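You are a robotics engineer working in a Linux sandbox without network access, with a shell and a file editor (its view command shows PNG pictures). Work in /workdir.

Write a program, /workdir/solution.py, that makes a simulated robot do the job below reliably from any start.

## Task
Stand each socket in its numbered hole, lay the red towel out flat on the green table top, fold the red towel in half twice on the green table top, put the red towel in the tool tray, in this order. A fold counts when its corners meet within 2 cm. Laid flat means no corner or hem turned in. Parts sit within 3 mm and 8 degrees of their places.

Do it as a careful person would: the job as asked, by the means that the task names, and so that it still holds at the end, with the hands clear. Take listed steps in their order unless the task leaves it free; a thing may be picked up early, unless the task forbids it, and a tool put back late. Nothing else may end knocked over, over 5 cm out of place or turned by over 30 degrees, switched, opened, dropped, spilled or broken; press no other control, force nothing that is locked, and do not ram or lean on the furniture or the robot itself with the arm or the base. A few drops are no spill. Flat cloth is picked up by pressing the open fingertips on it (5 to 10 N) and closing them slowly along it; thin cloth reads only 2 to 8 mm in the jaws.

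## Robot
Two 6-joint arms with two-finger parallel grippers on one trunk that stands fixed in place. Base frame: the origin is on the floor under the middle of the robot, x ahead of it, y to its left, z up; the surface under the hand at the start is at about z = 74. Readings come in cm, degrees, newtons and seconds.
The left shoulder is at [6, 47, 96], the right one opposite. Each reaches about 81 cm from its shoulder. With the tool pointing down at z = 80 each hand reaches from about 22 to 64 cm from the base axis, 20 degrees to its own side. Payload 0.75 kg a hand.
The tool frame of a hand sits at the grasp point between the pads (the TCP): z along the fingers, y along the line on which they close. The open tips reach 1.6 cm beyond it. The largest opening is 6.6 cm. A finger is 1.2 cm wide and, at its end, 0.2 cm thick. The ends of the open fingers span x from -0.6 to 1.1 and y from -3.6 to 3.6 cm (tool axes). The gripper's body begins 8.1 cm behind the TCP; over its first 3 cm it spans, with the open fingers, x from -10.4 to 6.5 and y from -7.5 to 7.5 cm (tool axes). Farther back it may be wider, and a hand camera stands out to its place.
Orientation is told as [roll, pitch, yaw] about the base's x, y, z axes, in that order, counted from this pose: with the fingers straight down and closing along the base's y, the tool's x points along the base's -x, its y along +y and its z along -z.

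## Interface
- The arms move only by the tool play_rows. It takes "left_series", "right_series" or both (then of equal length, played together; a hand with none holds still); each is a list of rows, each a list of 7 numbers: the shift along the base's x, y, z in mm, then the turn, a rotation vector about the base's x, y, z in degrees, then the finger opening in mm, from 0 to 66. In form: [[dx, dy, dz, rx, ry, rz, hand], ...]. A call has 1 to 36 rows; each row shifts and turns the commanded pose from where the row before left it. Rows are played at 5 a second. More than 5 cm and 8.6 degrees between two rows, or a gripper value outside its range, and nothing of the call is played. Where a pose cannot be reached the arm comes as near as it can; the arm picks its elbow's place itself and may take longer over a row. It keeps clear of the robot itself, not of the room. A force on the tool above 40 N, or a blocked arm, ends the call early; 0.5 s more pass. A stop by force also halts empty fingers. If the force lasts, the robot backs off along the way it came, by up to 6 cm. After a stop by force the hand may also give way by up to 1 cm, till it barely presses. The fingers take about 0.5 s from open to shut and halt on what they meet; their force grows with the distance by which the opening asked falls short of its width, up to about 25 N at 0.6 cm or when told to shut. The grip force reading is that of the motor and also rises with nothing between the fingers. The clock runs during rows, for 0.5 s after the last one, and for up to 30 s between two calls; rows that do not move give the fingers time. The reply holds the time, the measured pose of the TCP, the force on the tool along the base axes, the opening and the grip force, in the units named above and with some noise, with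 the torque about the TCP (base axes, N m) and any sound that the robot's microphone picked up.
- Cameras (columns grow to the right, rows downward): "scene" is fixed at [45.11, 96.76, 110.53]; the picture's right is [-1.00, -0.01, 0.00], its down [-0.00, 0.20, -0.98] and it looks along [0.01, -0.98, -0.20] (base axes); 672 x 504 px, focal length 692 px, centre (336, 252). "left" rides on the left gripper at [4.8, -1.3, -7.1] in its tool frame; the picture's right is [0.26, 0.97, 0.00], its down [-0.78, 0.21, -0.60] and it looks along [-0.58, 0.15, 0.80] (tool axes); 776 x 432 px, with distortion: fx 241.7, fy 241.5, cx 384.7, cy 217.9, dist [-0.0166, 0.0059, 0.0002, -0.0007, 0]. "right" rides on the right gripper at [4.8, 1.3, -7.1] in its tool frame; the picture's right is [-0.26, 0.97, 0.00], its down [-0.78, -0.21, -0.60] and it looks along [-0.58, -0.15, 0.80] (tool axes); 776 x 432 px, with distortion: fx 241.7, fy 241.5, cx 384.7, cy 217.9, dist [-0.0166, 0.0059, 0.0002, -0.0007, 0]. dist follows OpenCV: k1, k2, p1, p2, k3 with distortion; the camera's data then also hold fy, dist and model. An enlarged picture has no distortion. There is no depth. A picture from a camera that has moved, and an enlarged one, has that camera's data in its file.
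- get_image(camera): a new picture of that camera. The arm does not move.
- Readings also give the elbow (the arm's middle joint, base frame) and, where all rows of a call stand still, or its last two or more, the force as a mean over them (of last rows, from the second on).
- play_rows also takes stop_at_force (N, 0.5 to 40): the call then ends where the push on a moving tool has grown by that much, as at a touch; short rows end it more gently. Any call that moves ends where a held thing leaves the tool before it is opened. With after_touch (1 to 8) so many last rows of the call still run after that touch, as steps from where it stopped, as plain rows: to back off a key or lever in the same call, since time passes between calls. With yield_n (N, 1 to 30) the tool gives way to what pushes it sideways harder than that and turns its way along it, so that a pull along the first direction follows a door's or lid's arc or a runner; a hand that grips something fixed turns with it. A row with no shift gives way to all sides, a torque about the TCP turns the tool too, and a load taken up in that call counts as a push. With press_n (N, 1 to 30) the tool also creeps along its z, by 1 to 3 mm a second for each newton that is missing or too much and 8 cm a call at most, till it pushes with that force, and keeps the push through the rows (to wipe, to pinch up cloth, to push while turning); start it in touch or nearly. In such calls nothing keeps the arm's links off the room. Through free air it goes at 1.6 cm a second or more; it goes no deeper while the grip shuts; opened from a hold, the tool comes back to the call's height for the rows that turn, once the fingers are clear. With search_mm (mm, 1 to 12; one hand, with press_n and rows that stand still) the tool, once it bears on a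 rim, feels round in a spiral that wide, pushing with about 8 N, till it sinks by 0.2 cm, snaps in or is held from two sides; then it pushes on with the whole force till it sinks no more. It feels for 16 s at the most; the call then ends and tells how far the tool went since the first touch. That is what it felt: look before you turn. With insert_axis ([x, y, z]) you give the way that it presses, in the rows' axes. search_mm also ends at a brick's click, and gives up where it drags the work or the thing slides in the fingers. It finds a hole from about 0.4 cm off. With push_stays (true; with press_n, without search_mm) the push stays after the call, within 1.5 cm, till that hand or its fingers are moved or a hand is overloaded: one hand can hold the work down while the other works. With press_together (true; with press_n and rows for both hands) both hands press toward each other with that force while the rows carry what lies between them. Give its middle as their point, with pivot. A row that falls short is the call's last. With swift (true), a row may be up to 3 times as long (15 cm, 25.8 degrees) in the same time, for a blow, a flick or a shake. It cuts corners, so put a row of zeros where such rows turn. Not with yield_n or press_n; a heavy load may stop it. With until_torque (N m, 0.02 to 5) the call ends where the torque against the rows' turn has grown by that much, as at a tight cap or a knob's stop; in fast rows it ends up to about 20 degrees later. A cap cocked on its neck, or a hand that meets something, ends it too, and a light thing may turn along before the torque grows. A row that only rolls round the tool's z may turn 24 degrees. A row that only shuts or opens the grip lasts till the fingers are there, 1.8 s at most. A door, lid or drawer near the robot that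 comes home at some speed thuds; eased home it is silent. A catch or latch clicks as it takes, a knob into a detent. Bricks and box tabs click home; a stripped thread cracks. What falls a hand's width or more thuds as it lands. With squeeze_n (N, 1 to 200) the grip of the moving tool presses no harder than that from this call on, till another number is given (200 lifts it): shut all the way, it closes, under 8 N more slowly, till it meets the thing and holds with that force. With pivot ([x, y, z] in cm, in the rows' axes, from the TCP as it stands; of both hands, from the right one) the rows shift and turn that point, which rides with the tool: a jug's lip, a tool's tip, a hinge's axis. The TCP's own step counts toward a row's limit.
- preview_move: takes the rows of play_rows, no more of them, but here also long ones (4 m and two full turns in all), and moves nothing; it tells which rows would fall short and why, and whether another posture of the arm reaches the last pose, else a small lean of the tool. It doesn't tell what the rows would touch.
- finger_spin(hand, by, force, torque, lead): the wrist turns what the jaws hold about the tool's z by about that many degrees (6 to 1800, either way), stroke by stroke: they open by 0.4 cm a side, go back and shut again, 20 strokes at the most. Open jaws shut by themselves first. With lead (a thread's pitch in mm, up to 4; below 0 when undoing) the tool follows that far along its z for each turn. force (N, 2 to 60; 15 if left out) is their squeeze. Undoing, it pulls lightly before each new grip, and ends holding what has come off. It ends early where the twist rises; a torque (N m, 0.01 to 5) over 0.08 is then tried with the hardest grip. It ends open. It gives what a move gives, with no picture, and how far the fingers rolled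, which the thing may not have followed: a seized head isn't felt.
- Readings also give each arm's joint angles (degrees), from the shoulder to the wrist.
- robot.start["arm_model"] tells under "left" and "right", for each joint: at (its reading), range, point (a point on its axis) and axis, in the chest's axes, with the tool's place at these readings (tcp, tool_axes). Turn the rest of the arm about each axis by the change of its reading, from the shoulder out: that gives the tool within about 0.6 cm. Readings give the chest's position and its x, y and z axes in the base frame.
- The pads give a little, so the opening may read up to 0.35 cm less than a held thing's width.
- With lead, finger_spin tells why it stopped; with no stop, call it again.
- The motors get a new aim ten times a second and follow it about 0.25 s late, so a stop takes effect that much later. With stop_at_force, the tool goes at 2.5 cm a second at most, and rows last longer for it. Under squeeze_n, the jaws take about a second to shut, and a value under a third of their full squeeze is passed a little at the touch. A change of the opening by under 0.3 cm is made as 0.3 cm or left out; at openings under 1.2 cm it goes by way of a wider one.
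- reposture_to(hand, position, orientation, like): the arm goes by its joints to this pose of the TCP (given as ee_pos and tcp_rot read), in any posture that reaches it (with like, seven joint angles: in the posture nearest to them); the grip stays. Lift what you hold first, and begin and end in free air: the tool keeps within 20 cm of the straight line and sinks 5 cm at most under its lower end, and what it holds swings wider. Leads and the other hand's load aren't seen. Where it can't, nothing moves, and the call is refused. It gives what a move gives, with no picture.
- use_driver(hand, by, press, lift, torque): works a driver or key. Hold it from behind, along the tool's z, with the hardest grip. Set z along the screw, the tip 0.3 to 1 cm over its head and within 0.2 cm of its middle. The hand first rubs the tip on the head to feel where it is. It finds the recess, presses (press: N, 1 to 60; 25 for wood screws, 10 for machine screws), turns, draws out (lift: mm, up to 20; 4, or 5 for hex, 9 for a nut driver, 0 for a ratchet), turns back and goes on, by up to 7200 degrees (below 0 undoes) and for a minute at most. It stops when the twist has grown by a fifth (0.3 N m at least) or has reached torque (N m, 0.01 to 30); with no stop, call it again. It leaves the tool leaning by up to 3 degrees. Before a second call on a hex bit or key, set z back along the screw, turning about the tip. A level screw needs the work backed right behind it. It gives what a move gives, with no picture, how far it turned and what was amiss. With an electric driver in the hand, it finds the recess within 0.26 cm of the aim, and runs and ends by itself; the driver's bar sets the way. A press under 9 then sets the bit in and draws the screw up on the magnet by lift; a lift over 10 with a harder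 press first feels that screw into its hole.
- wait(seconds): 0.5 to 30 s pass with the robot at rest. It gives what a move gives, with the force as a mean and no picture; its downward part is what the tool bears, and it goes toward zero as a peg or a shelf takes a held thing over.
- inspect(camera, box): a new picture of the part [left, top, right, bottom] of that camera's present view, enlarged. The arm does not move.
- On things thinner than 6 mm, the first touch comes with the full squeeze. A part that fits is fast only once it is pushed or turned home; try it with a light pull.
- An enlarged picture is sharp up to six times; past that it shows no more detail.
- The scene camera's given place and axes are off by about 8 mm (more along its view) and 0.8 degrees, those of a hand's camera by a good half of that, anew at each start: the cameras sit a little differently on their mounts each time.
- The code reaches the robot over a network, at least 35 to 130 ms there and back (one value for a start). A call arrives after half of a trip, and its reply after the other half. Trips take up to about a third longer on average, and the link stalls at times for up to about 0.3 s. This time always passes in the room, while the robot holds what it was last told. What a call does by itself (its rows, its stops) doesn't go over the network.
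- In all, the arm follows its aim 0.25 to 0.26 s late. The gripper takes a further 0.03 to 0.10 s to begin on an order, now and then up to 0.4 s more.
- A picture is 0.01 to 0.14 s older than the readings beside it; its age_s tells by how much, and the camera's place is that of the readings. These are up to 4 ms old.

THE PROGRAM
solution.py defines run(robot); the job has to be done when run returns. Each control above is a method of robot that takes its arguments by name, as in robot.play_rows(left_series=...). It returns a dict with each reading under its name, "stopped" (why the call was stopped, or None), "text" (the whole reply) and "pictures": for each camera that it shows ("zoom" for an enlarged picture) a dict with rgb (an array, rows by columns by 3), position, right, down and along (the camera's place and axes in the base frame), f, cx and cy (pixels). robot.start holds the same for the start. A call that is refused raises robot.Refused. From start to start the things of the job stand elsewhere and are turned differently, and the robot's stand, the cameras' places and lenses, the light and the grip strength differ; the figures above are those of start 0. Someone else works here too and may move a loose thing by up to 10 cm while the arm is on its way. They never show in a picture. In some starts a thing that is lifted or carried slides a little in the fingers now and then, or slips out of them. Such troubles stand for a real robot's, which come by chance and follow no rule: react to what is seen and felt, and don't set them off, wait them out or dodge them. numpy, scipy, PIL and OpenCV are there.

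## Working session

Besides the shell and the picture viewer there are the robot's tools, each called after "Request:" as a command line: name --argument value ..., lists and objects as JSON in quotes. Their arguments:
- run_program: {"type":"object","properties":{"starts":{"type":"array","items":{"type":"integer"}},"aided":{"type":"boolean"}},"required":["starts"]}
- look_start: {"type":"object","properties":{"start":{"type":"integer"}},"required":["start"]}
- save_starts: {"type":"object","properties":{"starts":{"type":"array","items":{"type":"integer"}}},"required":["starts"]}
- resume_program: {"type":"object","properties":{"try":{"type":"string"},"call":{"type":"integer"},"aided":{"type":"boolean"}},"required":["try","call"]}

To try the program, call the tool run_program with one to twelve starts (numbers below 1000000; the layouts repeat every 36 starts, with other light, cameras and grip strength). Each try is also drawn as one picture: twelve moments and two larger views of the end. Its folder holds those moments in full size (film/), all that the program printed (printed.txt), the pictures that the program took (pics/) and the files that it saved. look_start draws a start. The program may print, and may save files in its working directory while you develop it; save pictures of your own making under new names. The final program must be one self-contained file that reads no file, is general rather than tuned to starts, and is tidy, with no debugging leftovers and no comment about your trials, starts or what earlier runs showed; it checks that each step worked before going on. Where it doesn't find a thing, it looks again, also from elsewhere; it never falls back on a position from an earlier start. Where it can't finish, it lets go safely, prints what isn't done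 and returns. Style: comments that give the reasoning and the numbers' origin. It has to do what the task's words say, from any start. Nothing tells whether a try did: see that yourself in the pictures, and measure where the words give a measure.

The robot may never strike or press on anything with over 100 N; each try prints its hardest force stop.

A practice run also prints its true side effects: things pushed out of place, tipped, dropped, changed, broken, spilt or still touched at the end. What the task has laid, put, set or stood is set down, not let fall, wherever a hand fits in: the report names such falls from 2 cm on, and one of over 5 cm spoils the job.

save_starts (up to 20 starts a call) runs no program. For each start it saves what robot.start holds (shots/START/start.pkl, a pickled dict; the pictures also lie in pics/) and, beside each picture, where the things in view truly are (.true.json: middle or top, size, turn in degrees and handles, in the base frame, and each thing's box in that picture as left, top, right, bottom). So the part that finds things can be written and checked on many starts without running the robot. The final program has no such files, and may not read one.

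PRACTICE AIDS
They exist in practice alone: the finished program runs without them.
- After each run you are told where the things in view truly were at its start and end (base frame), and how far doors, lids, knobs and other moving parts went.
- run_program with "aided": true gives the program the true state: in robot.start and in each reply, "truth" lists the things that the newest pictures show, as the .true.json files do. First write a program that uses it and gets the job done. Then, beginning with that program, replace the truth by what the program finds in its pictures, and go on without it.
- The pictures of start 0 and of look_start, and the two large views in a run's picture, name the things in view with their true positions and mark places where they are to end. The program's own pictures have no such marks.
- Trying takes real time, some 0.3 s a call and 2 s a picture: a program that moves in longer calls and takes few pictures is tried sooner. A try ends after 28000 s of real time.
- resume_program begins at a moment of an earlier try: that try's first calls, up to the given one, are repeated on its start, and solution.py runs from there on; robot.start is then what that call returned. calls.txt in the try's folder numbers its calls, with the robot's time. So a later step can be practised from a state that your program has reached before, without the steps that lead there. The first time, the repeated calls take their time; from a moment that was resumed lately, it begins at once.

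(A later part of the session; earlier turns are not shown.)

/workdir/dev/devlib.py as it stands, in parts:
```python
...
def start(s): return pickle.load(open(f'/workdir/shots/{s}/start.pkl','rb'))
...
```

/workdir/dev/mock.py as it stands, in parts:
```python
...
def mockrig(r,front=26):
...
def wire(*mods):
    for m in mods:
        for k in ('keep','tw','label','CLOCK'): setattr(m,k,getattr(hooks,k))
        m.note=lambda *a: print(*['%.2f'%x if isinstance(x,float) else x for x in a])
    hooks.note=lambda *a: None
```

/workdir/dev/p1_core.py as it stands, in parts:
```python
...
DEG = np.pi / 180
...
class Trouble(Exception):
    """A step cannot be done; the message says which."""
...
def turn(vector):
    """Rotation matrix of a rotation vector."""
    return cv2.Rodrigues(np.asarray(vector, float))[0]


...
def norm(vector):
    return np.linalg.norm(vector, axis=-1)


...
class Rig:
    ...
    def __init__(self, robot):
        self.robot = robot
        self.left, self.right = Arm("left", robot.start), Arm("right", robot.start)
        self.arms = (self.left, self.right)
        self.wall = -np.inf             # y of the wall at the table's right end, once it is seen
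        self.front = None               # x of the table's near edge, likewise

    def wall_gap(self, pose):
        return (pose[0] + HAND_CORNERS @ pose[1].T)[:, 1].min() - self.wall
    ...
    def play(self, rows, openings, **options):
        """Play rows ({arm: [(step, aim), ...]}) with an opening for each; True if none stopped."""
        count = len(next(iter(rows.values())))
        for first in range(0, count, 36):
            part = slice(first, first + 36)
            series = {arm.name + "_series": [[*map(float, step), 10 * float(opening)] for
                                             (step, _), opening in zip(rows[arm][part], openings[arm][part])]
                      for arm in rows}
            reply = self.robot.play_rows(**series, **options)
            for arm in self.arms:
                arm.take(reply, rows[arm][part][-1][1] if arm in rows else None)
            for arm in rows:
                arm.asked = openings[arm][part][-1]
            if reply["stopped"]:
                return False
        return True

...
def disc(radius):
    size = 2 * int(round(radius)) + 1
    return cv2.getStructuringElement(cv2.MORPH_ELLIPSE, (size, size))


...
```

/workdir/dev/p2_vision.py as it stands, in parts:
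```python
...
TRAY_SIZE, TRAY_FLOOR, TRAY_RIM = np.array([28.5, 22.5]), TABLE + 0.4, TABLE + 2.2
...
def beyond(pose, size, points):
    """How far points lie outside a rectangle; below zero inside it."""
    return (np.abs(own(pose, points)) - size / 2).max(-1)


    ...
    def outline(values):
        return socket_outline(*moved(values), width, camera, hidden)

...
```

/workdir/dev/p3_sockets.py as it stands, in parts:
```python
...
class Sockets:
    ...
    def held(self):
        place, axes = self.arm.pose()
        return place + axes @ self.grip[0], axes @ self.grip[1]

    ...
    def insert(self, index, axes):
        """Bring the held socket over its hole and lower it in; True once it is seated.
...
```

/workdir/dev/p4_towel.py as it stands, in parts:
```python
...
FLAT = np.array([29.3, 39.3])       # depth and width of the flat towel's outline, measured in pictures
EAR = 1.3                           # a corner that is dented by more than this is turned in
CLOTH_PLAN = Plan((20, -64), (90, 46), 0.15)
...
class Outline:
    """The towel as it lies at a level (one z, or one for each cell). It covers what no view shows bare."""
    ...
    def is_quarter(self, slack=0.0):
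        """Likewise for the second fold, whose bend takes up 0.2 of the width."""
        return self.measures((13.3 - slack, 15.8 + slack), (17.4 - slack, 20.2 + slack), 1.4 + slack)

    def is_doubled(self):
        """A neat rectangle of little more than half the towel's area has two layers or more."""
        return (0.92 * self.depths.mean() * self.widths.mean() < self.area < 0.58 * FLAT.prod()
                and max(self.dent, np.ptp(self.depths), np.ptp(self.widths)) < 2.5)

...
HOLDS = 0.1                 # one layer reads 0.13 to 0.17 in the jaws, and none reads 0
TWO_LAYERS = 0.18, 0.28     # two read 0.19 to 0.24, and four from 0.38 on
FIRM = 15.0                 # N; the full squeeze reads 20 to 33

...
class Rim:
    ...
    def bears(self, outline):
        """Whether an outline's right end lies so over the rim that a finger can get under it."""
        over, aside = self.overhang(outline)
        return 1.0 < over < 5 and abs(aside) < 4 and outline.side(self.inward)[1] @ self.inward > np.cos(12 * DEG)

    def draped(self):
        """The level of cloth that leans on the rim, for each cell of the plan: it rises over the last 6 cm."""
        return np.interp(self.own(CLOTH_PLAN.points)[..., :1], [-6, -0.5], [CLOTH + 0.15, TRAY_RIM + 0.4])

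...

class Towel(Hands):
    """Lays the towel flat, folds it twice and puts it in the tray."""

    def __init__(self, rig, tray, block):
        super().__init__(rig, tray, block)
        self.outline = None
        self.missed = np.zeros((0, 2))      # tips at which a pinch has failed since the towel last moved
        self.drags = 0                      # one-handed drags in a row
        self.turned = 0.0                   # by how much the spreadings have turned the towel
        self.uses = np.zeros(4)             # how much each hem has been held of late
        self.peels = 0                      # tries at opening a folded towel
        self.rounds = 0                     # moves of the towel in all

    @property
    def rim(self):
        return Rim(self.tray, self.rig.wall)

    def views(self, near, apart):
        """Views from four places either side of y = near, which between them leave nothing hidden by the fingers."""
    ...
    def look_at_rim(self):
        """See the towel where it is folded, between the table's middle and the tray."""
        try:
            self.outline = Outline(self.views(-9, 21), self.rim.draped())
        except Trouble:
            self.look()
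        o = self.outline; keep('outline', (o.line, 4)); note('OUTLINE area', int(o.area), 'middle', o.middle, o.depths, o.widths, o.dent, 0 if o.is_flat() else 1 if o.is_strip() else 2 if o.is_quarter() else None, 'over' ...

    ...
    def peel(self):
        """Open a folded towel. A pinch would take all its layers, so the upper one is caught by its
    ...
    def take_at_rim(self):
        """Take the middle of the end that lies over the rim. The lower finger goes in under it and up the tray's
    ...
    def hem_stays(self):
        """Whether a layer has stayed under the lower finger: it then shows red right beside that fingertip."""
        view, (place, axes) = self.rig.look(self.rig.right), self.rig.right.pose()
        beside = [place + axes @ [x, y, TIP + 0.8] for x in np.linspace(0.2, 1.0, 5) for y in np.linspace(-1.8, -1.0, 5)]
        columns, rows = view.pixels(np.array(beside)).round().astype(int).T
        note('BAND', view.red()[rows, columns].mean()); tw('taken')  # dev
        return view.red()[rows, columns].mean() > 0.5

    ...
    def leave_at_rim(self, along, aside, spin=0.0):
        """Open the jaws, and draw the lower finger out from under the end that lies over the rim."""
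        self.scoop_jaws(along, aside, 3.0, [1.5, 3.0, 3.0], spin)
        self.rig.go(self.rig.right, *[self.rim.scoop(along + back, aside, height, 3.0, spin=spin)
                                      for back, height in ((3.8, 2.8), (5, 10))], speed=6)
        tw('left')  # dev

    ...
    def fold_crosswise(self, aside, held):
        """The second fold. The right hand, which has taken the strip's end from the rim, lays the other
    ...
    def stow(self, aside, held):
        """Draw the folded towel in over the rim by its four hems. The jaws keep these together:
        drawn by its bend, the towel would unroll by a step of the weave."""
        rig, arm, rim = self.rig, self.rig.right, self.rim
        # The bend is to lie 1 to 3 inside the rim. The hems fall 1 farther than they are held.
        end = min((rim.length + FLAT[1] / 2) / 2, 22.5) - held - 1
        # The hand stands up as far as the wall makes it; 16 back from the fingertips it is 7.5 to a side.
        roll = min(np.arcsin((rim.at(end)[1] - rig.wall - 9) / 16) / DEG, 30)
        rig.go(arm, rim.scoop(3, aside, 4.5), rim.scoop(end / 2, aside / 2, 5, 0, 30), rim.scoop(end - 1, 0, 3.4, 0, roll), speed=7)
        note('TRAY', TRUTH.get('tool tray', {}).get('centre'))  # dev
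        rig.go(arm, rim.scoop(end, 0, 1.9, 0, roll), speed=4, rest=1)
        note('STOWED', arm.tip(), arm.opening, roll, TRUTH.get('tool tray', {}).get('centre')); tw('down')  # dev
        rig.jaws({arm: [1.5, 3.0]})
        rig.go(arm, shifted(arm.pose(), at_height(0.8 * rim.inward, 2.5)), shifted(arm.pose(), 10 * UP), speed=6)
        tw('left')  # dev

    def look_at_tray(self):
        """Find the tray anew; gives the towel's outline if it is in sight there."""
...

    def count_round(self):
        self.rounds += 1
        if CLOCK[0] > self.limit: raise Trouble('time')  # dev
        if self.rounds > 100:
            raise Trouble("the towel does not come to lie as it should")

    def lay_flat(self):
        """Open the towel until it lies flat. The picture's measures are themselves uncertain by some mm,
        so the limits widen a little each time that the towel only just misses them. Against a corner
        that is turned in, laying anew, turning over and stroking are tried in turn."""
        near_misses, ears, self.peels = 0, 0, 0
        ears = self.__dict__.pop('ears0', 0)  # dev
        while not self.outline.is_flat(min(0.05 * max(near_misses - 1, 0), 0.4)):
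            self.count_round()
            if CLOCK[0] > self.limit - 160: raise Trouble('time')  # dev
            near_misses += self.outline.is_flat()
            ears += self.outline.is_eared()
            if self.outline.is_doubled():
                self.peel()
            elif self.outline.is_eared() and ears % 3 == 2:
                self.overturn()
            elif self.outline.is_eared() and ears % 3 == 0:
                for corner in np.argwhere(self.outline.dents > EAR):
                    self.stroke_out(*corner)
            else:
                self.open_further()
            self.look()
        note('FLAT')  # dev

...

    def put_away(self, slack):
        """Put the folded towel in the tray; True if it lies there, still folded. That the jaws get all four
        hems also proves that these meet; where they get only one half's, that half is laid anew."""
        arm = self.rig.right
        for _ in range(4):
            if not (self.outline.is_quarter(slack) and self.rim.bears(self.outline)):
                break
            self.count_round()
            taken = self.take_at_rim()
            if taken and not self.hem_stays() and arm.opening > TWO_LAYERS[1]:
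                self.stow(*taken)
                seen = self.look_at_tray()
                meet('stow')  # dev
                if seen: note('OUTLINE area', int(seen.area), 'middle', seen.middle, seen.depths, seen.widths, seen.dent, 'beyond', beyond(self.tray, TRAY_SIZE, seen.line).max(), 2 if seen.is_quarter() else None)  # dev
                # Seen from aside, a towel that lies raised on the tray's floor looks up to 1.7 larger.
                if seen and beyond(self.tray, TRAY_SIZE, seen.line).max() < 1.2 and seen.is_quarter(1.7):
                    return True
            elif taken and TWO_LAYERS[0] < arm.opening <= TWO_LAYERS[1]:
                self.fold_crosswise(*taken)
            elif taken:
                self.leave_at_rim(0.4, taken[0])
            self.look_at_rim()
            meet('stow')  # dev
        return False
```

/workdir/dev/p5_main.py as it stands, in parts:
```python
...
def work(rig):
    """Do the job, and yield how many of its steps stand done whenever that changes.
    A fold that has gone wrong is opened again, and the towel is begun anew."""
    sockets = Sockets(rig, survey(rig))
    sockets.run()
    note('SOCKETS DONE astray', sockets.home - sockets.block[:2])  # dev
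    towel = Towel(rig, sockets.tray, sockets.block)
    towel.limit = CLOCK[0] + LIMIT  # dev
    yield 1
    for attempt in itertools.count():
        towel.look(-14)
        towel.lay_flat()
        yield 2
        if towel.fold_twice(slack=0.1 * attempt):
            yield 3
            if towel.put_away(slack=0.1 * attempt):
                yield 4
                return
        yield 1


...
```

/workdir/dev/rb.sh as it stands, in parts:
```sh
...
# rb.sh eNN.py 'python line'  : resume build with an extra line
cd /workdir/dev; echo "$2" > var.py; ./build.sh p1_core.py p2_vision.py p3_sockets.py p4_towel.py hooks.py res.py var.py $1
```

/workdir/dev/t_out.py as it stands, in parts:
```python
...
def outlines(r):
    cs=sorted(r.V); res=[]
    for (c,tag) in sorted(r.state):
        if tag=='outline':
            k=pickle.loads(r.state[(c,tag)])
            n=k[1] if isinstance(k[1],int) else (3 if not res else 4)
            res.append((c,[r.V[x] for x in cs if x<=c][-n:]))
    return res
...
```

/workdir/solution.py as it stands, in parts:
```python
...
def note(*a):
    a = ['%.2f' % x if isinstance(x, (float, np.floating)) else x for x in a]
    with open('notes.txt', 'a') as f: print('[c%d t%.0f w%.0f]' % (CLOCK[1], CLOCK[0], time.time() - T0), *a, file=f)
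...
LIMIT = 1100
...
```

View /workdir/v/a.jpg

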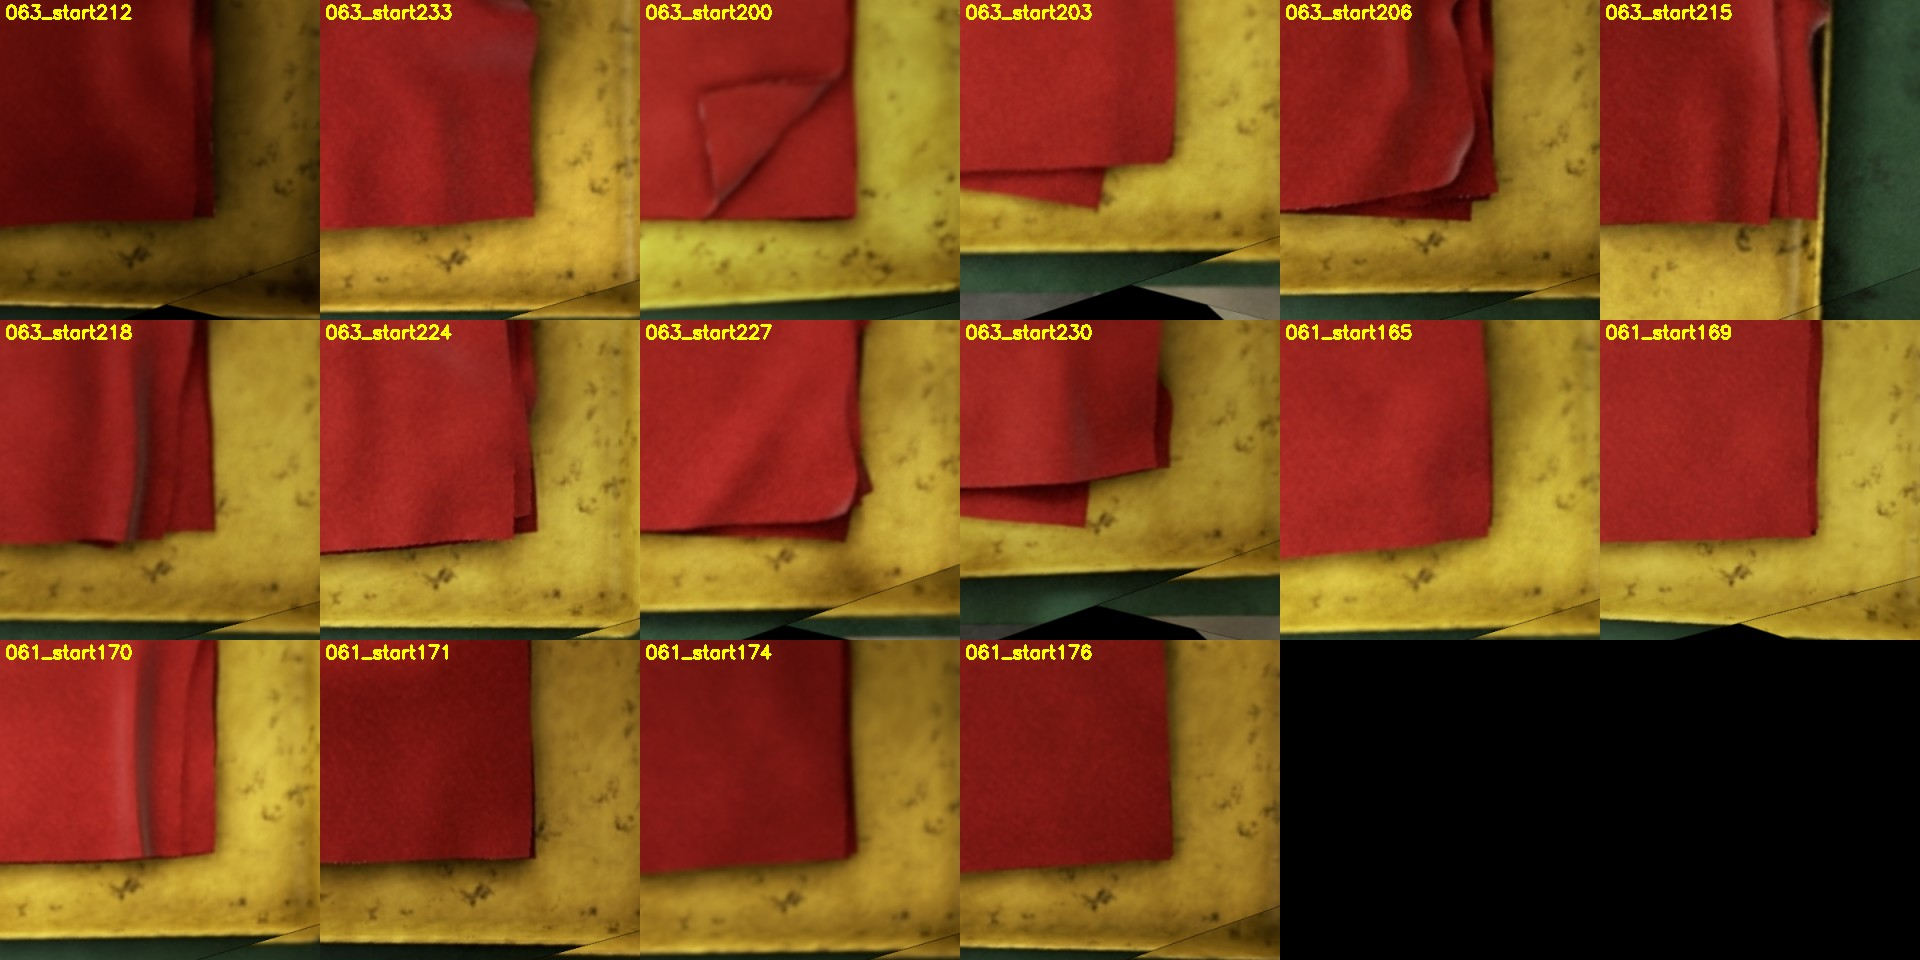

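```bash
cd /workdir/dev && python3 - <<'P'
def edit(f,pairs):
    s=open(f).read()
    for a,b in pairs:
        assert s.count(a)==1,(a,s.count(a))
        s=s.replace(a,b)
    open(f,'w').write(s)
edit('p1_core.py',[
("""        self.front = None               # x of the table's near edge, likewise
""","""        self.front = None               # x of the table's near edge, likewise
        self.time = robot.start["t"]
"""),
("""            reply = self.robot.play_rows(**series, **options)
""","""            reply = self.robot.play_rows(**series, **options)
            self.time = reply["t"]
""")])
s=open('p4_towel.py').read()
a=s.index("    def put_away(self, slack):")
s=s[:a]+'''    def lies_stowed(self):
        """Whether the towel lies in the tray, still folded. Each new start creases it more, so
        after the third time it is left there as it is."""
        seen = self.look_at_tray()
        self.stowings += 1
        if seen: note('OUTLINE area', int(seen.area), 'middle', seen.middle, seen.depths, seen.widths, seen.dent, 'beyond', beyond(self.tray, TRAY_SIZE, seen.line).max(), seen.corners_meet())  # dev
        if not seen or beyond(self.tray, TRAY_SIZE, seen.line).max() > 1.2:
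            return False
        # Seen from aside, a towel that lies raised on the tray's floor looks up to 1.7 larger.
        folded = seen.is_quarter(1.7) and seen.corners_meet()
        if not folded and self.stowings >= 3:
            raise Trouble("the towel lies in the tray, but its corners seem to have parted")
        return folded

    def put_away(self, slack):
        """Put the folded towel in the tray; True if it lies there, still folded. That the jaws get all four hems
        also proves that these meet; where they get only one half's, that half is laid anew. Three hems
        and four read so nearly alike that, after two more tries, the look into the tray is left to decide."""
        arm = self.rig.right
        for enough in (FOUR_LAYERS, FOUR_LAYERS, TWO_LAYERS[1], TWO_LAYERS[1]):
            if not (self.outline.is_quarter(slack) and self.rim.bears(self.outline)):
                break
            self.check_time()
            taken = self.take_at_rim()
            if taken and not self.hem_stays() and arm.opening > enough:
                self.stow(*taken)
                return self.lies_stowed()
            if taken and TWO_LAYERS[0] < arm.opening <= TWO_LAYERS[1]:
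                self.fold_crosswise(*taken)
            elif taken:
                self.leave_at_rim(0.4, taken[0])
            self.look_at_rim()
        return False
'''
s=s.replace("self.count_round()","self.check_time()")
open('p4_towel.py','w').write(s)
edit('p4_towel.py',[
('''    def count_round(self):
        self.rounds += 1
        if CLOCK[0] > self.limit: raise Trouble('time')  # dev
        if self.rounds > 100:
''','''    def check_time(self):
        if self.rig.time > PATIENCE:
'''),
("            if CLOCK[0] > self.limit - 160: raise Trouble('time')  # dev\n",""),
("        self.rounds = 0                     # moves of the towel in all\n","        self.stowings = 0                   # times that it has been put in the tray\n"),
("""TWO_LAYERS = 0.18, 0.28     # two read 0.19 to 0.24, and four from 0.38 on
""","""TWO_LAYERS = 0.18, 0.28     # two read 0.19 to 0.26
FOUR_LAYERS = 0.35          # four read 0.37 to 0.43
"""),
("""class Towel(Hands):
""","""PATIENCE = 590.0        # s on the robot's clock; one move of the towel and the look after it take about 45


class Towel(Hands):
"""),
('''    def is_doubled(self):
''','''    def corners_meet(self):
        """Whether the near right corner, where the folds bring the towel's own four, is square and smooth.
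        Its shading then varies by under 4%; the edge of a layer that is drawn back or turned up gives over 6%."""
        near = (norm(CLOTH_PLAN.points - self.corners[1, 0]) < 7) & (cv2.erode(self.mask, disc(4)) > 0)
        return self.dents[1, 0] < EAR and self.ripple[near].max(initial=0) < 0.05

    def is_doubled(self):
'''),
("ears % 3 == 2","ears % 4 == 3"),("ears % 3 == 0","ears % 4 == 0"),
("""that is turned in, laying anew, turning over and stroking are tried in turn.""","""that is turned in, laying anew (twice), turning over and stroking are tried in turn."""),
("""        # The bend is to lie 1 to 3 inside the rim. The hems fall 1 farther than they are held.
        end = min((rim.length + FLAT[1] / 2) / 2, 22.5) - held - 1
""","""        # The bend is to lie 1 to 2 inside the rim. The hems fall 1 farther than they are held.
        end = min(rim.length - 1.9, FLAT[1] / 2 + 1.8) - held - 1
"""),
])
edit('p5_main.py',[("    towel.limit = CLOCK[0] + LIMIT  # dev\n","")])
P
cat > x15.py <<'P'
from mock import *
wire(p4_towel); p4_towel.meet=lambda t:None; p4_towel.TRUTH={}
for n,c,c0 in (('063_start233',391,374),('063_start200',402,385)):
    r=Run(n); rig=mockrig(r,26); rig.time=0
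    for a in rig.arms: a.squeeze=25
    tray=np.array([40.5,-48.3,1.57]) if '233' in n else np.array([41.8,-49,93*DEG])
    t=Towel(rig,tray,np.array([76,-45,1.0,76.6])); Outline.has_moved=lambda s,v: False; Towel.hem_stays=lambda s: False
    seen=Outline([r.V[k] for k in sorted(r.V) if k<=c][-3:]); t.look_at_tray=lambda: seen; t.look_at_rim=lambda: t.views(-9,21)
    t.outline=Outline(dict(outlines(r))[c0],t.rim.draped()); t.views(1,16)
    take=t.take_at_rim
    def tk():
        x=take(); rig.right.opening=0.33; return x
    t.take_at_rim=tk
    print('RESULT',t.put_away(0))
    if '200' in n:
        t.outline=seen; t.views(-22,16); print(seen.is_doubled()); t.peel()
P
timeout 60 python3 x15.py 2>&1 | grep -v "^LOW\|^UNDER\|^RIM" | cut -c1-170; ./build.sh p1_core.py p2_vision.py p3_sockets.py p4_towel.py p5_main.py
python3 - <<'P'
import ast,builtins,sys
sys.path.insert(0,'/workdir'); import solution
src=open('/workdir/solution.py').read(); tree=ast.parse(src)
bound={n.id for n in ast.walk(tree) if isinstance(n,ast.Name) and not isinstance(n.ctx,ast.Load)}|{a.arg for a in ast.walk(tree) if isinstance(a,ast.arg)}|{n.name for n in ast.walk(tree) if isinstance(n,(ast.FunctionDef,ast.ClassDef,ast.ExceptHandler))}|set(dir(solution))|set(dir(builtins))
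print('undefined',{n.id for n in ast.walk(tree) if isinstance(n,ast.Name)}-bound)
import re
names=[n.name for n in ast.walk(tree) if isinstance(n,(ast.FunctionDef,ast.ClassDef))]+[k for k in dir(solution) if k.isupper()]
print('unused',[k for k in names if len(re.findall(r'\b%s\b'%k,src))<2])
attrs={n.attr for n in ast.walk(tree) if isinstance(n,ast.Attribute) and isinstance(n.ctx,ast.Load) and isinstance(n.value,ast.Name) and n.value.id in('self','arm','rig','grip','towel')}
print('attrs',attrs-{n.attr for n in ast.walk(tree) if isinstance(n,ast.Attribute) and isinstance(n.ctx,ast.Store)}-bound)
# names that only a dropped line bound within a function
import symtable
def walk(t):
    for s in t.get_symbols():
        if t.get_type()=='function' and s.is_global() and s.get_name() not in dir(solution)+dir(builtins): print('global?',t.get_name(),s.get_name())
    for c in t.get_children(): walk(c)
walk(symtable.symtable(src,'s','exec'))
P
```

```text
TAKEN [0.2 0. ] 76.60 0.25 25
TAKEN [0.2 0. ] 76.60 0.25 25
TAKEN [0.2 0. ] 76.60 0.25 25
TRAY None
STOWED [ 40.5 -53.2  75.9] 0.25 5.11 None
OUTLINE area 299 middle [ 41.2 -46.6] [15.1 14.6] [19.9 20.4] 0.53 beyond -2.04 True
RESULT True
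TAKEN [0.2 0.4] 76.60 0.25 25
TAKEN [0.2 0.4] 76.60 0.25 25
TAKEN [0.2 0.4] 76.60 0.25 25
TRAY None
STOWED [ 42.  -52.9  75.9] 0.25 6.14 None
OUTLINE area 291 middle [ 41.3 -47.5] [14.8 14.5] [20.2 19.7] 0.38 beyond -2.20 False
RESULT False
True
PEEL right [-1  0] [ 34.  -40.4]
pinch ('right', 89, 0, 0.25, 0.25, 25) 4.00 [(0.25, 25)]
TRAIL right
2489 lines
undefined set()
unused []
attrs set()
```

Request:
run_program --starts '[237,240,243,246,249,252,255,258,261,264,267,270]' --aided false

```text
start 237: the program ran to its end; ended at 601 s after 382 calls; force stops 1, the hardest at 40 N; side effects: none; picture: runs/064_start237/film.png
truly, at the start (base frame, cm): socket block middle [74.5, -46.3, 75.3], turned -56.0 degrees; thirteen millimetre socket middle [48.5, -53.9, 76.3], turned -88.0 degrees; seventeen millimetre socket middle [37.5, -38.7, 76.3], turned -88.0 degrees; nineteen millimetre socket middle [43.3, -46.5, 76.3], turned -88.0 degrees; twenty-two millimetre socket middle [38.0, -54.2, 76.3], turned -88.0 degrees; twenty-seven millimetre socket middle [48.0, -38.9, 76.3], turned -88.0 degrees; red towel middle [51.7, -19.0, 75.7], its own corners [[46.7, -18.4, 74.1], [47.8, -31.5, 77.6], [60.1, -30.1, 74.1], [58.4, -5.5, 74.1]], 31% lying open; green table top top [60.0, 7.7, 74.0], turned 90.0 degrees; tray top [43.3, -47.0, 74.4], turned -88.0 degrees; tool tray middle [43.3, -47.0, 75.1], turned -88.0 degrees
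truly, at the end (base frame, cm): socket block middle [73.1, -46.1, 75.3], turned -56.0 degrees; thirteen millimetre socket middle [68.1, -37.7, 76.9], turned -98.0 degrees; seventeen millimetre socket middle [70.4, -41.1, 76.9], turned -158.0 degrees; nineteen millimetre socket middle [73.0, -44.7, 76.9], turned -137.0 degrees; twenty-two millimetre socket middle [75.7, -48.7, 76.9], turned -18.0 degrees; twenty-seven millimetre socket middle [78.6, -53.0, 76.9], turned -123.0 degrees; red towel middle [42.5, -26.4, 74.9], its own corners [[35.6, -34.9, 76.6], [36.6, -35.3, 75.8], [36.1, -35.0, 75.1], [36.0, -35.0, 74.6]], 25% lying open; green table top top [60.0, 7.7, 74.0], turned 90.0 degrees; tray top [43.3, -46.2, 74.4], turned -88.0 degrees; tool tray middle [43.3, -46.2, 75.1], turned -88.0 degrees; folded blue t-shirt middle [45.9, 60.3, 76.9], turned -89.0 degrees; folded blue t-shirt middle [47.6, 60.8, 74.9], turned -91.0 degrees
Stopped: the towel does not come to lie as it should. Not done: put the towel in the tray.

start 240: the program ran to its end; ended at 640 s after 397 calls; force stops 0; side effects: none; picture: runs/064_start240/film.png
truly, at the start (base frame, cm): socket block middle [74.1, -52.1, 75.3], turned 149.0 degrees; thirteen millimetre socket middle [45.0, -53.0, 76.3], turned -90.0 degrees; seventeen millimetre socket middle [34.5, -37.5, 76.3], turned -90.0 degrees; nineteen millimetre socket middle [40.0, -45.5, 76.3], turned -90.0 degrees; twenty-two millimetre socket middle [34.5, -53.0, 76.3], turned -90.0 degrees; twenty-seven millimetre socket middle [45.0, -38.0, 76.3], turned -90.0 degrees; red towel middle [46.8, -19.5, 75.6], its own corners [[43.1, -17.6, 74.1], [37.8, -27.5, 77.7], [42.6, -23.5, 78.1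], [63.5, -12.5, 74.1]], 31% lying open; green table top top [60.0, 7.7, 74.0], turned 90.0 degrees; tray top [40.0, -46.0, 74.4], turned -90.0 degrees; tool tray middle [40.0, -46.0, 75.1], turned -90.0 degrees
truly, at the end (base frame, cm): socket block middle [71.5, -51.8, 75.3], turned 148.0 degrees; thirteen millimetre socket middle [79.4, -57.5, 76.9], turned -41.0 degrees; seventeen millimetre socket middle [75.8, -55.3, 76.9], turned -59.0 degrees; nineteen millimetre socket middle [72.1, -53.0, 76.9], turned -46.0 degrees; twenty-two millimetre socket middle [68.1, -50.4, 76.9], turned -18.0 degrees; twenty-seven millimetre socket middle [63.6, -47.7, 76.9], turned -76.0 degrees; red towel middle [41.7, -13.4, 75.0], its own corners [[36.6, -10.9, 74.1], [36.8, -8.9, 74.2], [37.2, -8.7, 74.1], [34.5, -7.7, 74.1]], 25% lying open; green table top top [60.0, 7.7, 74.0], turned 90.0 degrees; tray top [40.1, -43.7, 74.4], turned -90.0 degrees; tool tray middle [40.1, -43.7, 75.1], turned -90.0 degrees; folded blue t-shirt middle [45.9, 60.3, 76.9], turned -89.0 degrees; folded blue t-shirt middle [47.6, 60.8, 74.9], turned -91.0 degrees
Stopped: the towel does not come to lie as it should. Not done: lay the towel out flat; fold the towel twice; put the towel in the tray.

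start 243: the program ran to its end; ended at 553 s after 352 calls; force stops 0; side effects: none; picture: runs/064_start243/film.png
truly, at the start (base frame, cm): socket block middle [70.3, -41.6, 75.3], turned 78.0 degrees; thirteen millimetre socket middle [43.8, -54.6, 76.3], turned -90.0 degrees; seventeen millimetre socket middle [33.2, -39.1, 76.3], turned -90.0 degrees; nineteen millimetre socket middle [38.8, -47.1, 76.3], turned -90.0 degrees; twenty-two millimetre socket middle [33.3, -54.6, 76.3], turned -90.0 degrees; twenty-seven millimetre socket middle [43.7, -39.6, 76.3], turned -90.0 degrees; red towel middle [54.9, -19.5, 75.8], its own corners [[50.6, -15.1, 74.1], [46.2, -27.5, 77.7], [49.6, -23.8, 77.8], [67.3, -15.3, 74.1]], 27% lying open; green table top top [60.0, 7.7, 74.0], turned 90.0 degrees; tray top [38.8, -47.6, 74.4], turned -90.0 degrees; tool tray middle [38.8, -47.6, 75.1], turned -90.0 degrees
truly, at the end (base frame, cm): socket block middle [69.9, -41.6, 75.3], turned 77.0 degrees; thirteen millimetre socket middle [67.1, -51.0, 76.9], turned -41.0 degrees; seventeen millimetre socket middle [68.0, -46.9, 76.9], turned -169.0 degrees; nineteen millimetre socket middle [69.0, -42.6, 76.9], turned -140.0 degrees; twenty-two millimetre socket middle [70.0, -37.9, 76.9], turned 9.0 degrees; twenty-seven millimetre socket middle [71.2, -32.9, 76.9], turned -141.0 degrees; red towel middle [38.5, -44.5, 74.8], its own corners [[31.6, -53.4, 75.0], [31.9, -54.0, 75.0], [31.8, -54.4, 74.9], [31.9, -54.4, 74.7]], 26% lying open; green table top top [60.0, 7.7, 74.0], turned 90.0 degrees; tray top [38.8, -47.6, 74.4], turned -90.0 degrees; tool tray middle [38.8, -47.6, 75.1], turned -90.0 degrees; folded blue t-shirt middle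 [45.9, 60.3, 76.9], turned -89.0 degrees; folded blue t-shirt middle [47.6, 60.8, 74.9], turned -91.0 degrees
Done: the sockets stand in their holes, and the towel lies folded in the tray.

start 246: the program ran to its end; ended at 549 s after 354 calls; force stops 0; side effects: none; picture: runs/064_start246/film.png
truly, at the start (base frame, cm): socket block middle [73.4, -47.4, 75.3], turned -149.0 degrees; thirteen millimetre socket middle [45.6, -54.9, 76.3], turned -89.0 degrees; seventeen millimetre socket middle [34.9, -39.5, 76.3], turned -89.0 degrees; nineteen millimetre socket middle [40.5, -47.5, 76.3], turned -89.0 degrees; twenty-two millimetre socket middle [35.1, -55.0, 76.3], turned -89.0 degrees; twenty-seven millimetre socket middle [45.4, -39.9, 76.3], turned -89.0 degrees; red towel middle [49.6, -17.1, 75.7], its own corners [[45.0, -16.1, 74.1], [45.7, -28.9, 77.6], [56.9, -27.4, 74.1], [55.6, -3.6, 74.1]], 30% lying open; green table top top [60.0, 7.7, 74.0], turned 90.0 degrees; tray top [40.5, -48.0, 74.4], turned -89.0 degrees; tool tray middle [40.5, -48.0, 75.1], turned -89.0 degrees
truly, at the end (base frame, cm): socket block middle [71.6, -47.7, 75.3], turned -143.0 degrees; thirteen millimetre socket middle [79.9, -42.5, 76.9], turned -24.0 degrees; seventeen millimetre socket middle [76.5, -45.0, 76.9], turned -36.0 degrees; nineteen millimetre socket middle [73.0, -47.6, 76.9], turned -42.0 degrees; twenty-two millimetre socket middle [69.2, -50.4, 76.9], turned -29.0 degrees; twenty-seven millimetre socket middle [64.9, -53.5, 76.9], turned -69.0 degrees; red towel middle [40.0, -45.0, 74.8], its own corners [[33.1, -53.3, 75.4], [33.5, -54.5, 74.8], [33.3, -54.7, 74.6], [33.4, -54.9, 74.5]], 27% lying open;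 green table top top [60.0, 7.7, 74.0], turned 90.0 degrees; tray top [40.5, -48.0, 74.4], turned -89.0 degrees; tool tray middle [40.5, -48.0, 75.1], turned -89.0 degrees; folded blue t-shirt middle [45.9, 60.3, 76.9], turned -89.0 degrees; folded blue t-shirt middle [47.6, 60.8, 74.9], turned -91.0 degrees
Done: the sockets stand in their holes, and the towel lies folded in the tray.

start 249: the program ran to its end; ended at 599 s after 371 calls; force stops 0; side effects: none; picture: runs/064_start249/film.png
truly, at the start (base frame, cm): socket block middle [68.8, -44.8, 75.3], turned -123.0 degrees; thirteen millimetre socket middle [47.3, -55.3, 76.3], turned -92.0 degrees; seventeen millimetre socket middle [37.3, -39.5, 76.3], turned -92.0 degrees; nineteen millimetre socket middle [42.5, -47.6, 76.3], turned -92.0 degrees; twenty-two millimetre socket middle [36.8, -55.0, 76.3], turned -92.0 degrees; twenty-seven millimetre socket middle [47.8, -40.3, 76.3], turned -92.0 degrees; red towel middle [53.5, -19.0, 75.7], its own corners [[49.7, -20.4, 74.1], [47.8, -30.1, 77.6], [59.2, -31.3, 74.1], [62.8, -9.8, 74.1]], 31% lying open; green table top top [60.0, 7.7, 74.0], turned 90.0 degrees; tray top [42.5, -48.1, 74.4], turned -92.0 degrees; tool tray middle [42.5, -48.1, 75.1], turned -92.0 degrees
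truly, at the end (base frame, cm): socket block middle [67.9, -44.8, 75.3], turned -125.0 degrees; thirteen millimetre socket middle [74.1, -37.3, 76.9], turned -24.0 degrees; seventeen millimetre socket middle [71.6, -40.7, 76.9], turned -42.0 degrees; nineteen millimetre socket middle [69.2, -44.3, 76.9], turned -135.0 degrees; twenty-two millimetre socket middle [66.5, -48.2, 76.9], turned -32.0 degrees; twenty-seven millimetre socket middle [63.4, -52.5, 76.9], turned -85.0 degrees; red towel middle [43.0, -26.4, 74.8], its own corners [[35.9, -33.4, 77.4], [36.2, -33.9, 77.8], [36.5, -34.9, 77.6], [36.8, -35.2, 77.6]], 25% lying open; green table top top [60.0, 7.7, 74.0], turned 90.0 degrees; tray top [42.5, -48.1, 74.4], turned -92.0 degrees; tool tray middle [42.5, -48.1, 75.1], turned -92.0 degrees; folded blue t-shirt middle [45.8, 60.3, 76.9], turned -89.0 degrees; folded blue t-shirt middle [47.5, 60.8, 74.9], turned -91.0 degrees
Stopped: the towel does not come to lie as it should. Not done: put the towel in the tray.

start 252: the program ran to its end; ended at 619 s after 387 calls; force stops 0; side effects: none; picture: runs/064_start252/film.png
truly, at the start (base frame, cm): socket block middle [77.5, -44.6, 75.3], turned 77.0 degrees; thirteen millimetre socket middle [54.6, -42.2, 76.3], turned -2.0 degrees; seventeen millimetre socket middle [38.7, -52.1, 76.3], turned -2.0 degrees; nineteen millimetre socket middle [46.9, -46.9, 76.3], turned -2.0 degrees; twenty-two millimetre socket middle [54.2, -52.6, 76.3], turned -2.0 degrees; twenty-seven millimetre socket middle [39.6, -41.6, 76.3], turned -2.0 degrees; red towel middle [54.6, -22.7, 75.8], its own corners [[49.1, -19.0, 74.1], [43.8, -29.2, 75.4], [61.3, -28.1, 74.1], [65.0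, -9.6, 74.1]], 32% lying open; green table top top [65.0, 7.7, 74.0], turned 90.0 degrees; tray top [47.4, -46.9, 74.4], turned -2.0 degrees; tool tray middle [47.4, -46.9, 75.1], turned -2.0 degrees
truly, at the end (base frame, cm): socket block middle [75.1, -45.3, 75.3], turned 92.0 degrees; thirteen millimetre socket middle [74.8, -55.0, 76.9], turned -53.0 degrees; seventeen millimetre socket middle [74.5, -50.9, 76.9], turned 52.0 degrees; nineteen millimetre socket middle [74.4, -46.4, 76.9], turned 40.0 degrees; twenty-two millimetre socket middle [74.3, -41.7, 76.9], turned 0.0 degrees; twenty-seven millimetre socket middle [74.1, -36.4, 76.9], turned -33.0 degrees; red towel middle [45.0, 2.5, 74.2], its own corners [[35.4, 23.1, 74.1], [46.5, 21.0, 74.7], [43.0, -17.4, 74.1], [34.5, -13.6, 75.8]], 66% lying open; green table top top [65.0, 7.7, 74.0], turned 90.0 degrees; tray top [47.4, -46.9, 74.4], turned -2.0 degrees; tool tray middle [47.4, -46.9, 75.1], turned -2.0 degrees; folded blue t-shirt middle [50.9, 60.3, 76.9], turned -89.0 degrees; folded blue t-shirt middle [52.6, 60.8, 74.9], turned -91.0 degrees
Stopped: the towel does not come to lie as it should. Not done: lay the towel out flat; fold the towel twice; put the towel in the tray.

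start 255: the program ran to its end; ended at 613 s after 363 calls; force stops 0; side effects: none; picture: runs/064_start255/film.png
truly, at the start (base frame, cm): socket block middle [72.7, -42.4, 75.3], turned 158.0 degrees; thirteen millimetre socket middle [44.3, -54.1, 76.3], turned -91.0 degrees; seventeen millimetre socket middle [34.1, -38.4, 76.3], turned -91.0 degrees; nineteen millimetre socket middle [39.5, -46.5, 76.3], turned -91.0 degrees; twenty-two millimetre socket middle [33.8, -53.9, 76.3], turned -91.0 degrees; twenty-seven millimetre socket middle [44.6, -39.1, 76.3], turned -91.0 degrees; red towel middle [46.3, -16.9, 75.9], its own corners [[43.7, -12.4, 74.1], [35.2, -22.7, 77.5], [46.1, -32.2, 74.1], [60.1, -9.3, 74.1]], 34% lying open; green table top top [60.0, 7.7, 74.0], turned 90.0 degrees; tray top [39.5, -47.0, 74.4], turned -91.0 degrees; tool tray middle [39.5, -47.0, 75.1], turned -91.0 degrees
truly, at the end (base frame, cm): socket block middle [70.7, -42.5, 75.3], turned 161.0 degrees; thirteen millimetre socket middle [79.8, -46.3, 76.9], turned -29.0 degrees; seventeen millimetre socket middle [75.8, -44.9, 76.9], turned -151.0 degrees; nineteen millimetre socket middle [71.6, -43.6, 76.9], turned -41.0 degrees; twenty-two millimetre socket middle [67.2, -42.0, 76.9], turned -13.0 degrees; twenty-seven millimetre socket middle [62.2, -40.3, 76.9], turned -129.0 degrees; red towel middle [37.9, -26.5, 75.1], its own corners [[31.8, -35.9, 75.9], [31.1, -35.2, 75.6], [31.5, -35.2, 77.4], [31.6, -34.5, 76.5]], 25% lying open; green table top top [60.0, 7.7, 74.0], turned 90.0 degrees; tray top [39.5, -46.9, 74.4], turned -91.0 degrees; tool tray middle [39.5, -46.9, 75.1], turned -91.0 degrees; folded blue t-shirt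 middle [45.9, 60.3, 76.9], turned -89.0 degrees; folded blue t-shirt middle [47.6, 60.8, 74.9], turned -91.0 degrees
Stopped: the towel does not come to lie as it should. Not done: put the towel in the tray.

start 258: the program ran to its end; ended at 614 s after 389 calls; force stops 0; side effects: none; picture: runs/064_start258/film.png
truly, at the start (base frame, cm): socket block middle [74.9, -44.3, 75.3], turned -121.0 degrees; thirteen millimetre socket middle [43.3, -55.2, 76.3], turned -89.0 degrees; seventeen millimetre socket middle [32.6, -39.9, 76.3], turned -89.0 degrees; nineteen millimetre socket middle [38.2, -47.8, 76.3], turned -89.0 degrees; twenty-two millimetre socket middle [32.8, -55.4, 76.3], turned -89.0 degrees; twenty-seven millimetre socket middle [43.1, -40.2, 76.3], turned -89.0 degrees; red towel middle [42.1, -18.2, 75.8], its own corners [[38.1, -17.3, 74.1], [37.5, -29.8, 77.6], [47.8, -28.0, 74.1], [47.9, -4.2, 74.1]], 28% lying open; green table top top [60.0, 7.7, 74.0], turned 90.0 degrees; tray top [38.2, -48.3, 74.4], turned -89.0 degrees; tool tray middle [38.2, -48.3, 75.1], turned -89.0 degrees
truly, at the end (base frame, cm): socket block middle [73.8, -45.5, 75.3], turned -111.0 degrees; thirteen millimetre socket middle [78.0, -36.7, 76.9], turned 132.0 degrees; seventeen millimetre socket middle [76.5, -40.6, 76.9], turned -38.0 degrees; nineteen millimetre socket middle [74.9, -44.7, 76.9], turned -131.0 degrees; twenty-two millimetre socket middle [73.1, -49.2, 76.9], turned 28.0 degrees; twenty-seven millimetre socket middle [71.3, -53.9, 76.9], turned -69.0 degrees; red towel middle [42.1, -18.2, 75.8], its own corners [[38.1, -17.3, 74.1], [37.5, -29.8, 77.6], [47.8, -28.0, 74.1], [47.9, -4.2, 74.1]],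 28% lying open; green table top top [60.0, 7.7, 74.0], turned 90.0 degrees; tray top [38.2, -48.3, 74.4], turned -89.0 degrees; tool tray middle [38.2, -48.3, 75.1], turned -89.0 degrees; folded blue t-shirt middle [45.9, 60.3, 76.9], turned -89.0 degrees; folded blue t-shirt middle [47.6, 60.8, 74.9], turned -91.0 degrees
Stopped: the towel does not come to lie as it should. Not done: lay the towel out flat; fold the towel twice; put the towel in the tray.

start 261: the program ran to its end; ended at 64 s after 39 calls; force stops 0; side effects: none; picture: runs/064_start261/film.png
truly, at the start (base frame, cm): socket block middle [66.2, -45.8, 75.3], turned 101.0 degrees; thirteen millimetre socket middle [46.7, -55.4, 76.3], turned -89.0 degrees; seventeen millimetre socket middle [36.0, -40.1, 76.3], turned -89.0 degrees; nineteen millimetre socket middle [41.6, -48.0, 76.3], turned -89.0 degrees; twenty-two millimetre socket middle [36.2, -55.6, 76.3], turned -89.0 degrees; twenty-seven millimetre socket middle [46.5, -40.4, 76.3], turned -89.0 degrees; red towel middle [43.6, -18.0, 75.7], its own corners [[38.8, -16.4, 74.1], [37.6, -28.6, 76.8], [48.3, -28.0, 74.1], [48.2, -4.9, 74.1]], 29% lying open; green table top top [60.0, 7.7, 74.0], turned 90.0 degrees; tray top [41.6, -48.5, 74.4], turned -89.0 degrees; tool tray middle [41.6, -48.5, 75.1], turned -89.0 degrees
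truly, at the end (base frame, cm): socket block middle [66.2, -45.8, 75.3], turned 101.0 degrees; thirteen millimetre socket middle [55.5, -61.4, 75.1], turned -86.0 degrees; seventeen millimetre socket middle [36.0, -40.1, 76.3], turned -89.0 degrees; nineteen millimetre socket middle [41.6, -48.0, 76.3], turned -89.0 degrees; twenty-two millimetre socket middle [36.2, -55.6, 76.3], turned -89.0 degrees; twenty-seven millimetre socket middle [46.5, -40.4, 76.3], turned -89.0 degrees; red towel middle [43.6, -18.0, 75.7], its own corners [[38.8, -16.4, 74.1], [37.6, -28.6, 76.8], [48.3, -28.0, 74.1], [48.2, -4.9, 74.1]], 29% lying open; green table top top [60.0, 7.7, 74.0], turned 90.0 degrees; tray top [41.6, -48.5, 74.4], turned -89.0 degrees; tool tray middle [41.6, -48.5, 75.1], turned -89.0 degrees; folded blue t-shirt middle [45.9, 60.3, 76.9], turned -89.0 degrees; folded blue t-shirt middle [47.6, 60.8, 74.9], turned -91.0 degrees
Stopped: the 13 socket has fallen where it cannot be stood up. Not done: stand the sockets in their holes; lay the towel out flat; fold the towel twice; put the towel in the tray.

start 264: the program ran to its end; ended at 610 s after 385 calls; force stops 0; side effects: none; picture: runs/064_start264/film.png
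truly, at the start (base frame, cm): socket block middle [71.5, -37.3, 75.3], turned -97.0 degrees; thirteen millimetre socket middle [48.5, -54.5, 76.3], turned -94.0 degrees; seventeen millimetre socket middle [39.0, -38.4, 76.3], turned -94.0 degrees; nineteen millimetre socket middle [44.0, -46.7, 76.3], turned -94.0 degrees; twenty-two millimetre socket middle [38.0, -53.9, 76.3], turned -94.0 degrees; twenty-seven millimetre socket middle [49.4, -39.6, 76.3], turned -94.0 degrees; red towel middle [45.3, -16.0, 75.8], its own corners [[42.0, -15.8, 74.1], [40.5, -27.1, 77.6], [47.6, -26.2, 74.1], [54.5, -3.7, 74.1]], 29% lying open; green table top top [60.0, 7.7, 74.0], turned 90.0 degrees; tray top [43.9, -47.2, 74.4], turned -94.0 degrees; tool tray middle [43.9, -47.2, 75.1], turned -94.0 degrees
truly, at the end (base frame, cm): socket block middle [71.5, -37.4, 75.3], turned -97.0 degrees; thirteen millimetre socket middle [73.5, -27.8, 76.9], turned -24.0 degrees; seventeen millimetre socket middle [73.0, -32.0, 76.9], turned -144.0 degrees; nineteen millimetre socket middle [72.4, -36.4, 76.9], turned -34.0 degrees; twenty-two millimetre socket middle [71.8, -41.0, 76.9], turned -23.0 degrees; twenty-seven millimetre socket middle [71.1, -46.2, 76.9], turned -134.0 degrees; red towel middle [43.2, -27.1, 75.0], its own corners [[36.6, -35.5, 75.0], [35.5, -35.3, 74.9], [36.2, -34.9, 76.3], [36.3, -34.9, 76.2]], 25% lying open; green table top top [60.0, 7.7, 74.0], turned 90.0 degrees; tray top [43.9, -47.2, 74.4], turned -94.0 degrees; tool tray middle [43.9, -47.2, 75.1], turned -94.0 degrees; folded blue t-shirt middle [45.9, 60.3, 76.9], turned -89.0 degrees; folded blue t-shirt middle [47.6, 60.8, 74.9], turned -91.0 degrees
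Stopped: the towel does not come to lie as it should. Not done: lay the towel out flat; fold the towel twice; put the towel in the tray.

start 267: the program ran to its end; ended at 558 s after 349 calls; force stops 0; side effects: none; picture: runs/064_start267/film.png
truly, at the start (base frame, cm): socket block middle [72.1, -38.0, 75.3], turned 86.0 degrees; thirteen millimetre socket middle [46.1, -53.9, 76.3], turned -92.0 degrees; seventeen millimetre socket middle [36.3, -38.0, 76.3], turned -92.0 degrees; nineteen millimetre socket middle [41.5, -46.2, 76.3], turned -92.0 degrees; twenty-two millimetre socket middle [35.6, -53.5, 76.3], turned -92.0 degrees; twenty-seven millimetre socket middle [46.8, -38.9, 76.3], turned -92.0 degrees; red towel middle [52.6, -19.6, 75.8], its own corners [[48.7, -20.4, 74.1], [46.7, -29.8, 77.6], [50.0, -29.6, 74.1], [65.7, -13.4, 74.1]], 30% lying open; green table top top [60.0, 7.7, 74.0], turned 90.0 degrees; tray top [41.4, -46.7, 74.4], turned -92.0 degrees; tool tray middle [41.4, -46.7, 75.1], turned -92.0 degrees
truly, at the end (base frame, cm): socket block middle [71.1, -38.3, 75.3], turned 86.0 degrees; thirteen millimetre socket middle [69.7, -47.9, 76.9], turned -51.0 degrees; seventeen millimetre socket middle [70.0, -43.8, 76.9], turned -51.0 degrees; nineteen millimetre socket middle [70.3, -39.4, 76.9], turned -33.0 degrees; twenty-two millimetre socket middle [70.6, -34.6, 76.9], turned -12.0 degrees; twenty-seven millimetre socket middle [71.1, -29.4, 76.9], turned -134.0 degrees; red towel middle [40.7, -44.7, 74.8], its own corners [[34.0, -53.7, 75.9], [34.6, -54.4, 74.8], [34.3, -54.5, 74.7], [34.7, -54.5, 74.5]], 26% lying open; green table top top [60.0, 7.7, 74.0], turned 90.0 degrees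; tray top [41.4, -46.7, 74.4], turned -92.0 degrees; tool tray middle [41.4, -46.7, 75.1], turned -92.0 degrees; folded blue t-shirt middle [45.9, 60.3, 76.9], turned -89.0 degrees; folded blue t-shirt middle [47.6, 60.8, 74.9], turned -91.0 degrees
Done: the sockets stand in their holes, and the towel lies folded in the tray.

start 270: the program ran to its end; ended at 599 s after 369 calls; force stops 0; side effects: none; picture: runs/064_start270/film.png
truly, at the start (base frame, cm): socket block middle [74.8, -36.4, 75.3], turned 146.0 degrees; thirteen millimetre socket middle [44.9, -55.5, 76.3], turned -92.0 degrees; seventeen millimetre socket middle [34.9, -39.7, 76.3], turned -92.0 degrees; nineteen millimetre socket middle [40.1, -47.9, 76.3], turned -92.0 degrees; twenty-two millimetre socket middle [34.4, -55.2, 76.3], turned -92.0 degrees; twenty-seven millimetre socket middle [45.4, -40.5, 76.3], turned -92.0 degrees; red towel middle [49.6, -22.7, 75.8], its own corners [[44.1, -19.0, 74.1], [38.8, -29.2, 75.4], [56.3, -28.1, 74.1], [60.0, -9.6, 74.1]], 32% lying open; green table top top [60.0, 7.7, 74.0], turned 90.0 degrees; tray top [40.1, -48.4, 74.4], turned -92.0 degrees; tool tray middle [40.1, -48.4, 75.1], turned -92.0 degrees
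truly, at the end (base frame, cm): socket block middle [73.1, -36.1, 75.3], turned 147.0 degrees; thirteen millimetre socket middle [80.9, -42.0, 76.9], turned -45.0 degrees; seventeen millimetre socket middle [77.4, -39.7, 76.9], turned -39.0 degrees; nineteen millimetre socket middle [73.7, -37.3, 76.9], turned -121.0 degrees; twenty-two millimetre socket middle [69.7, -34.7, 76.9], turned 9.0 degrees; twenty-seven millimetre socket middle [65.4, -31.8, 76.9], turned -62.0 degrees; red towel middle [40.2, 7.3, 74.1], its own corners [[57.9, -10.3, 74.1], [28.7, -12.0, 74.3], [22.7, 24.6, 73.5], [51.3, 27.7, 74.1]], 95% lying open; green table top top [60.0, 7.7, 74.0], turned 90.0 degrees; tray top [40.1, -48.4, 74.4], turned -92.0 degrees; tool tray middle [40.1, -48.4, 75.1], turned -92.0 degrees; folded blue t-shirt middle [45.9, 60.3, 76.9], turned -89.0 degrees; folded blue t-shirt middle [47.6, 60.8, 74.9], turned -91.0 degrees
Stopped: the towel does not come to lie as it should. Not done: lay the towel out flat; fold the towel twice; put the towel in the tray.
```

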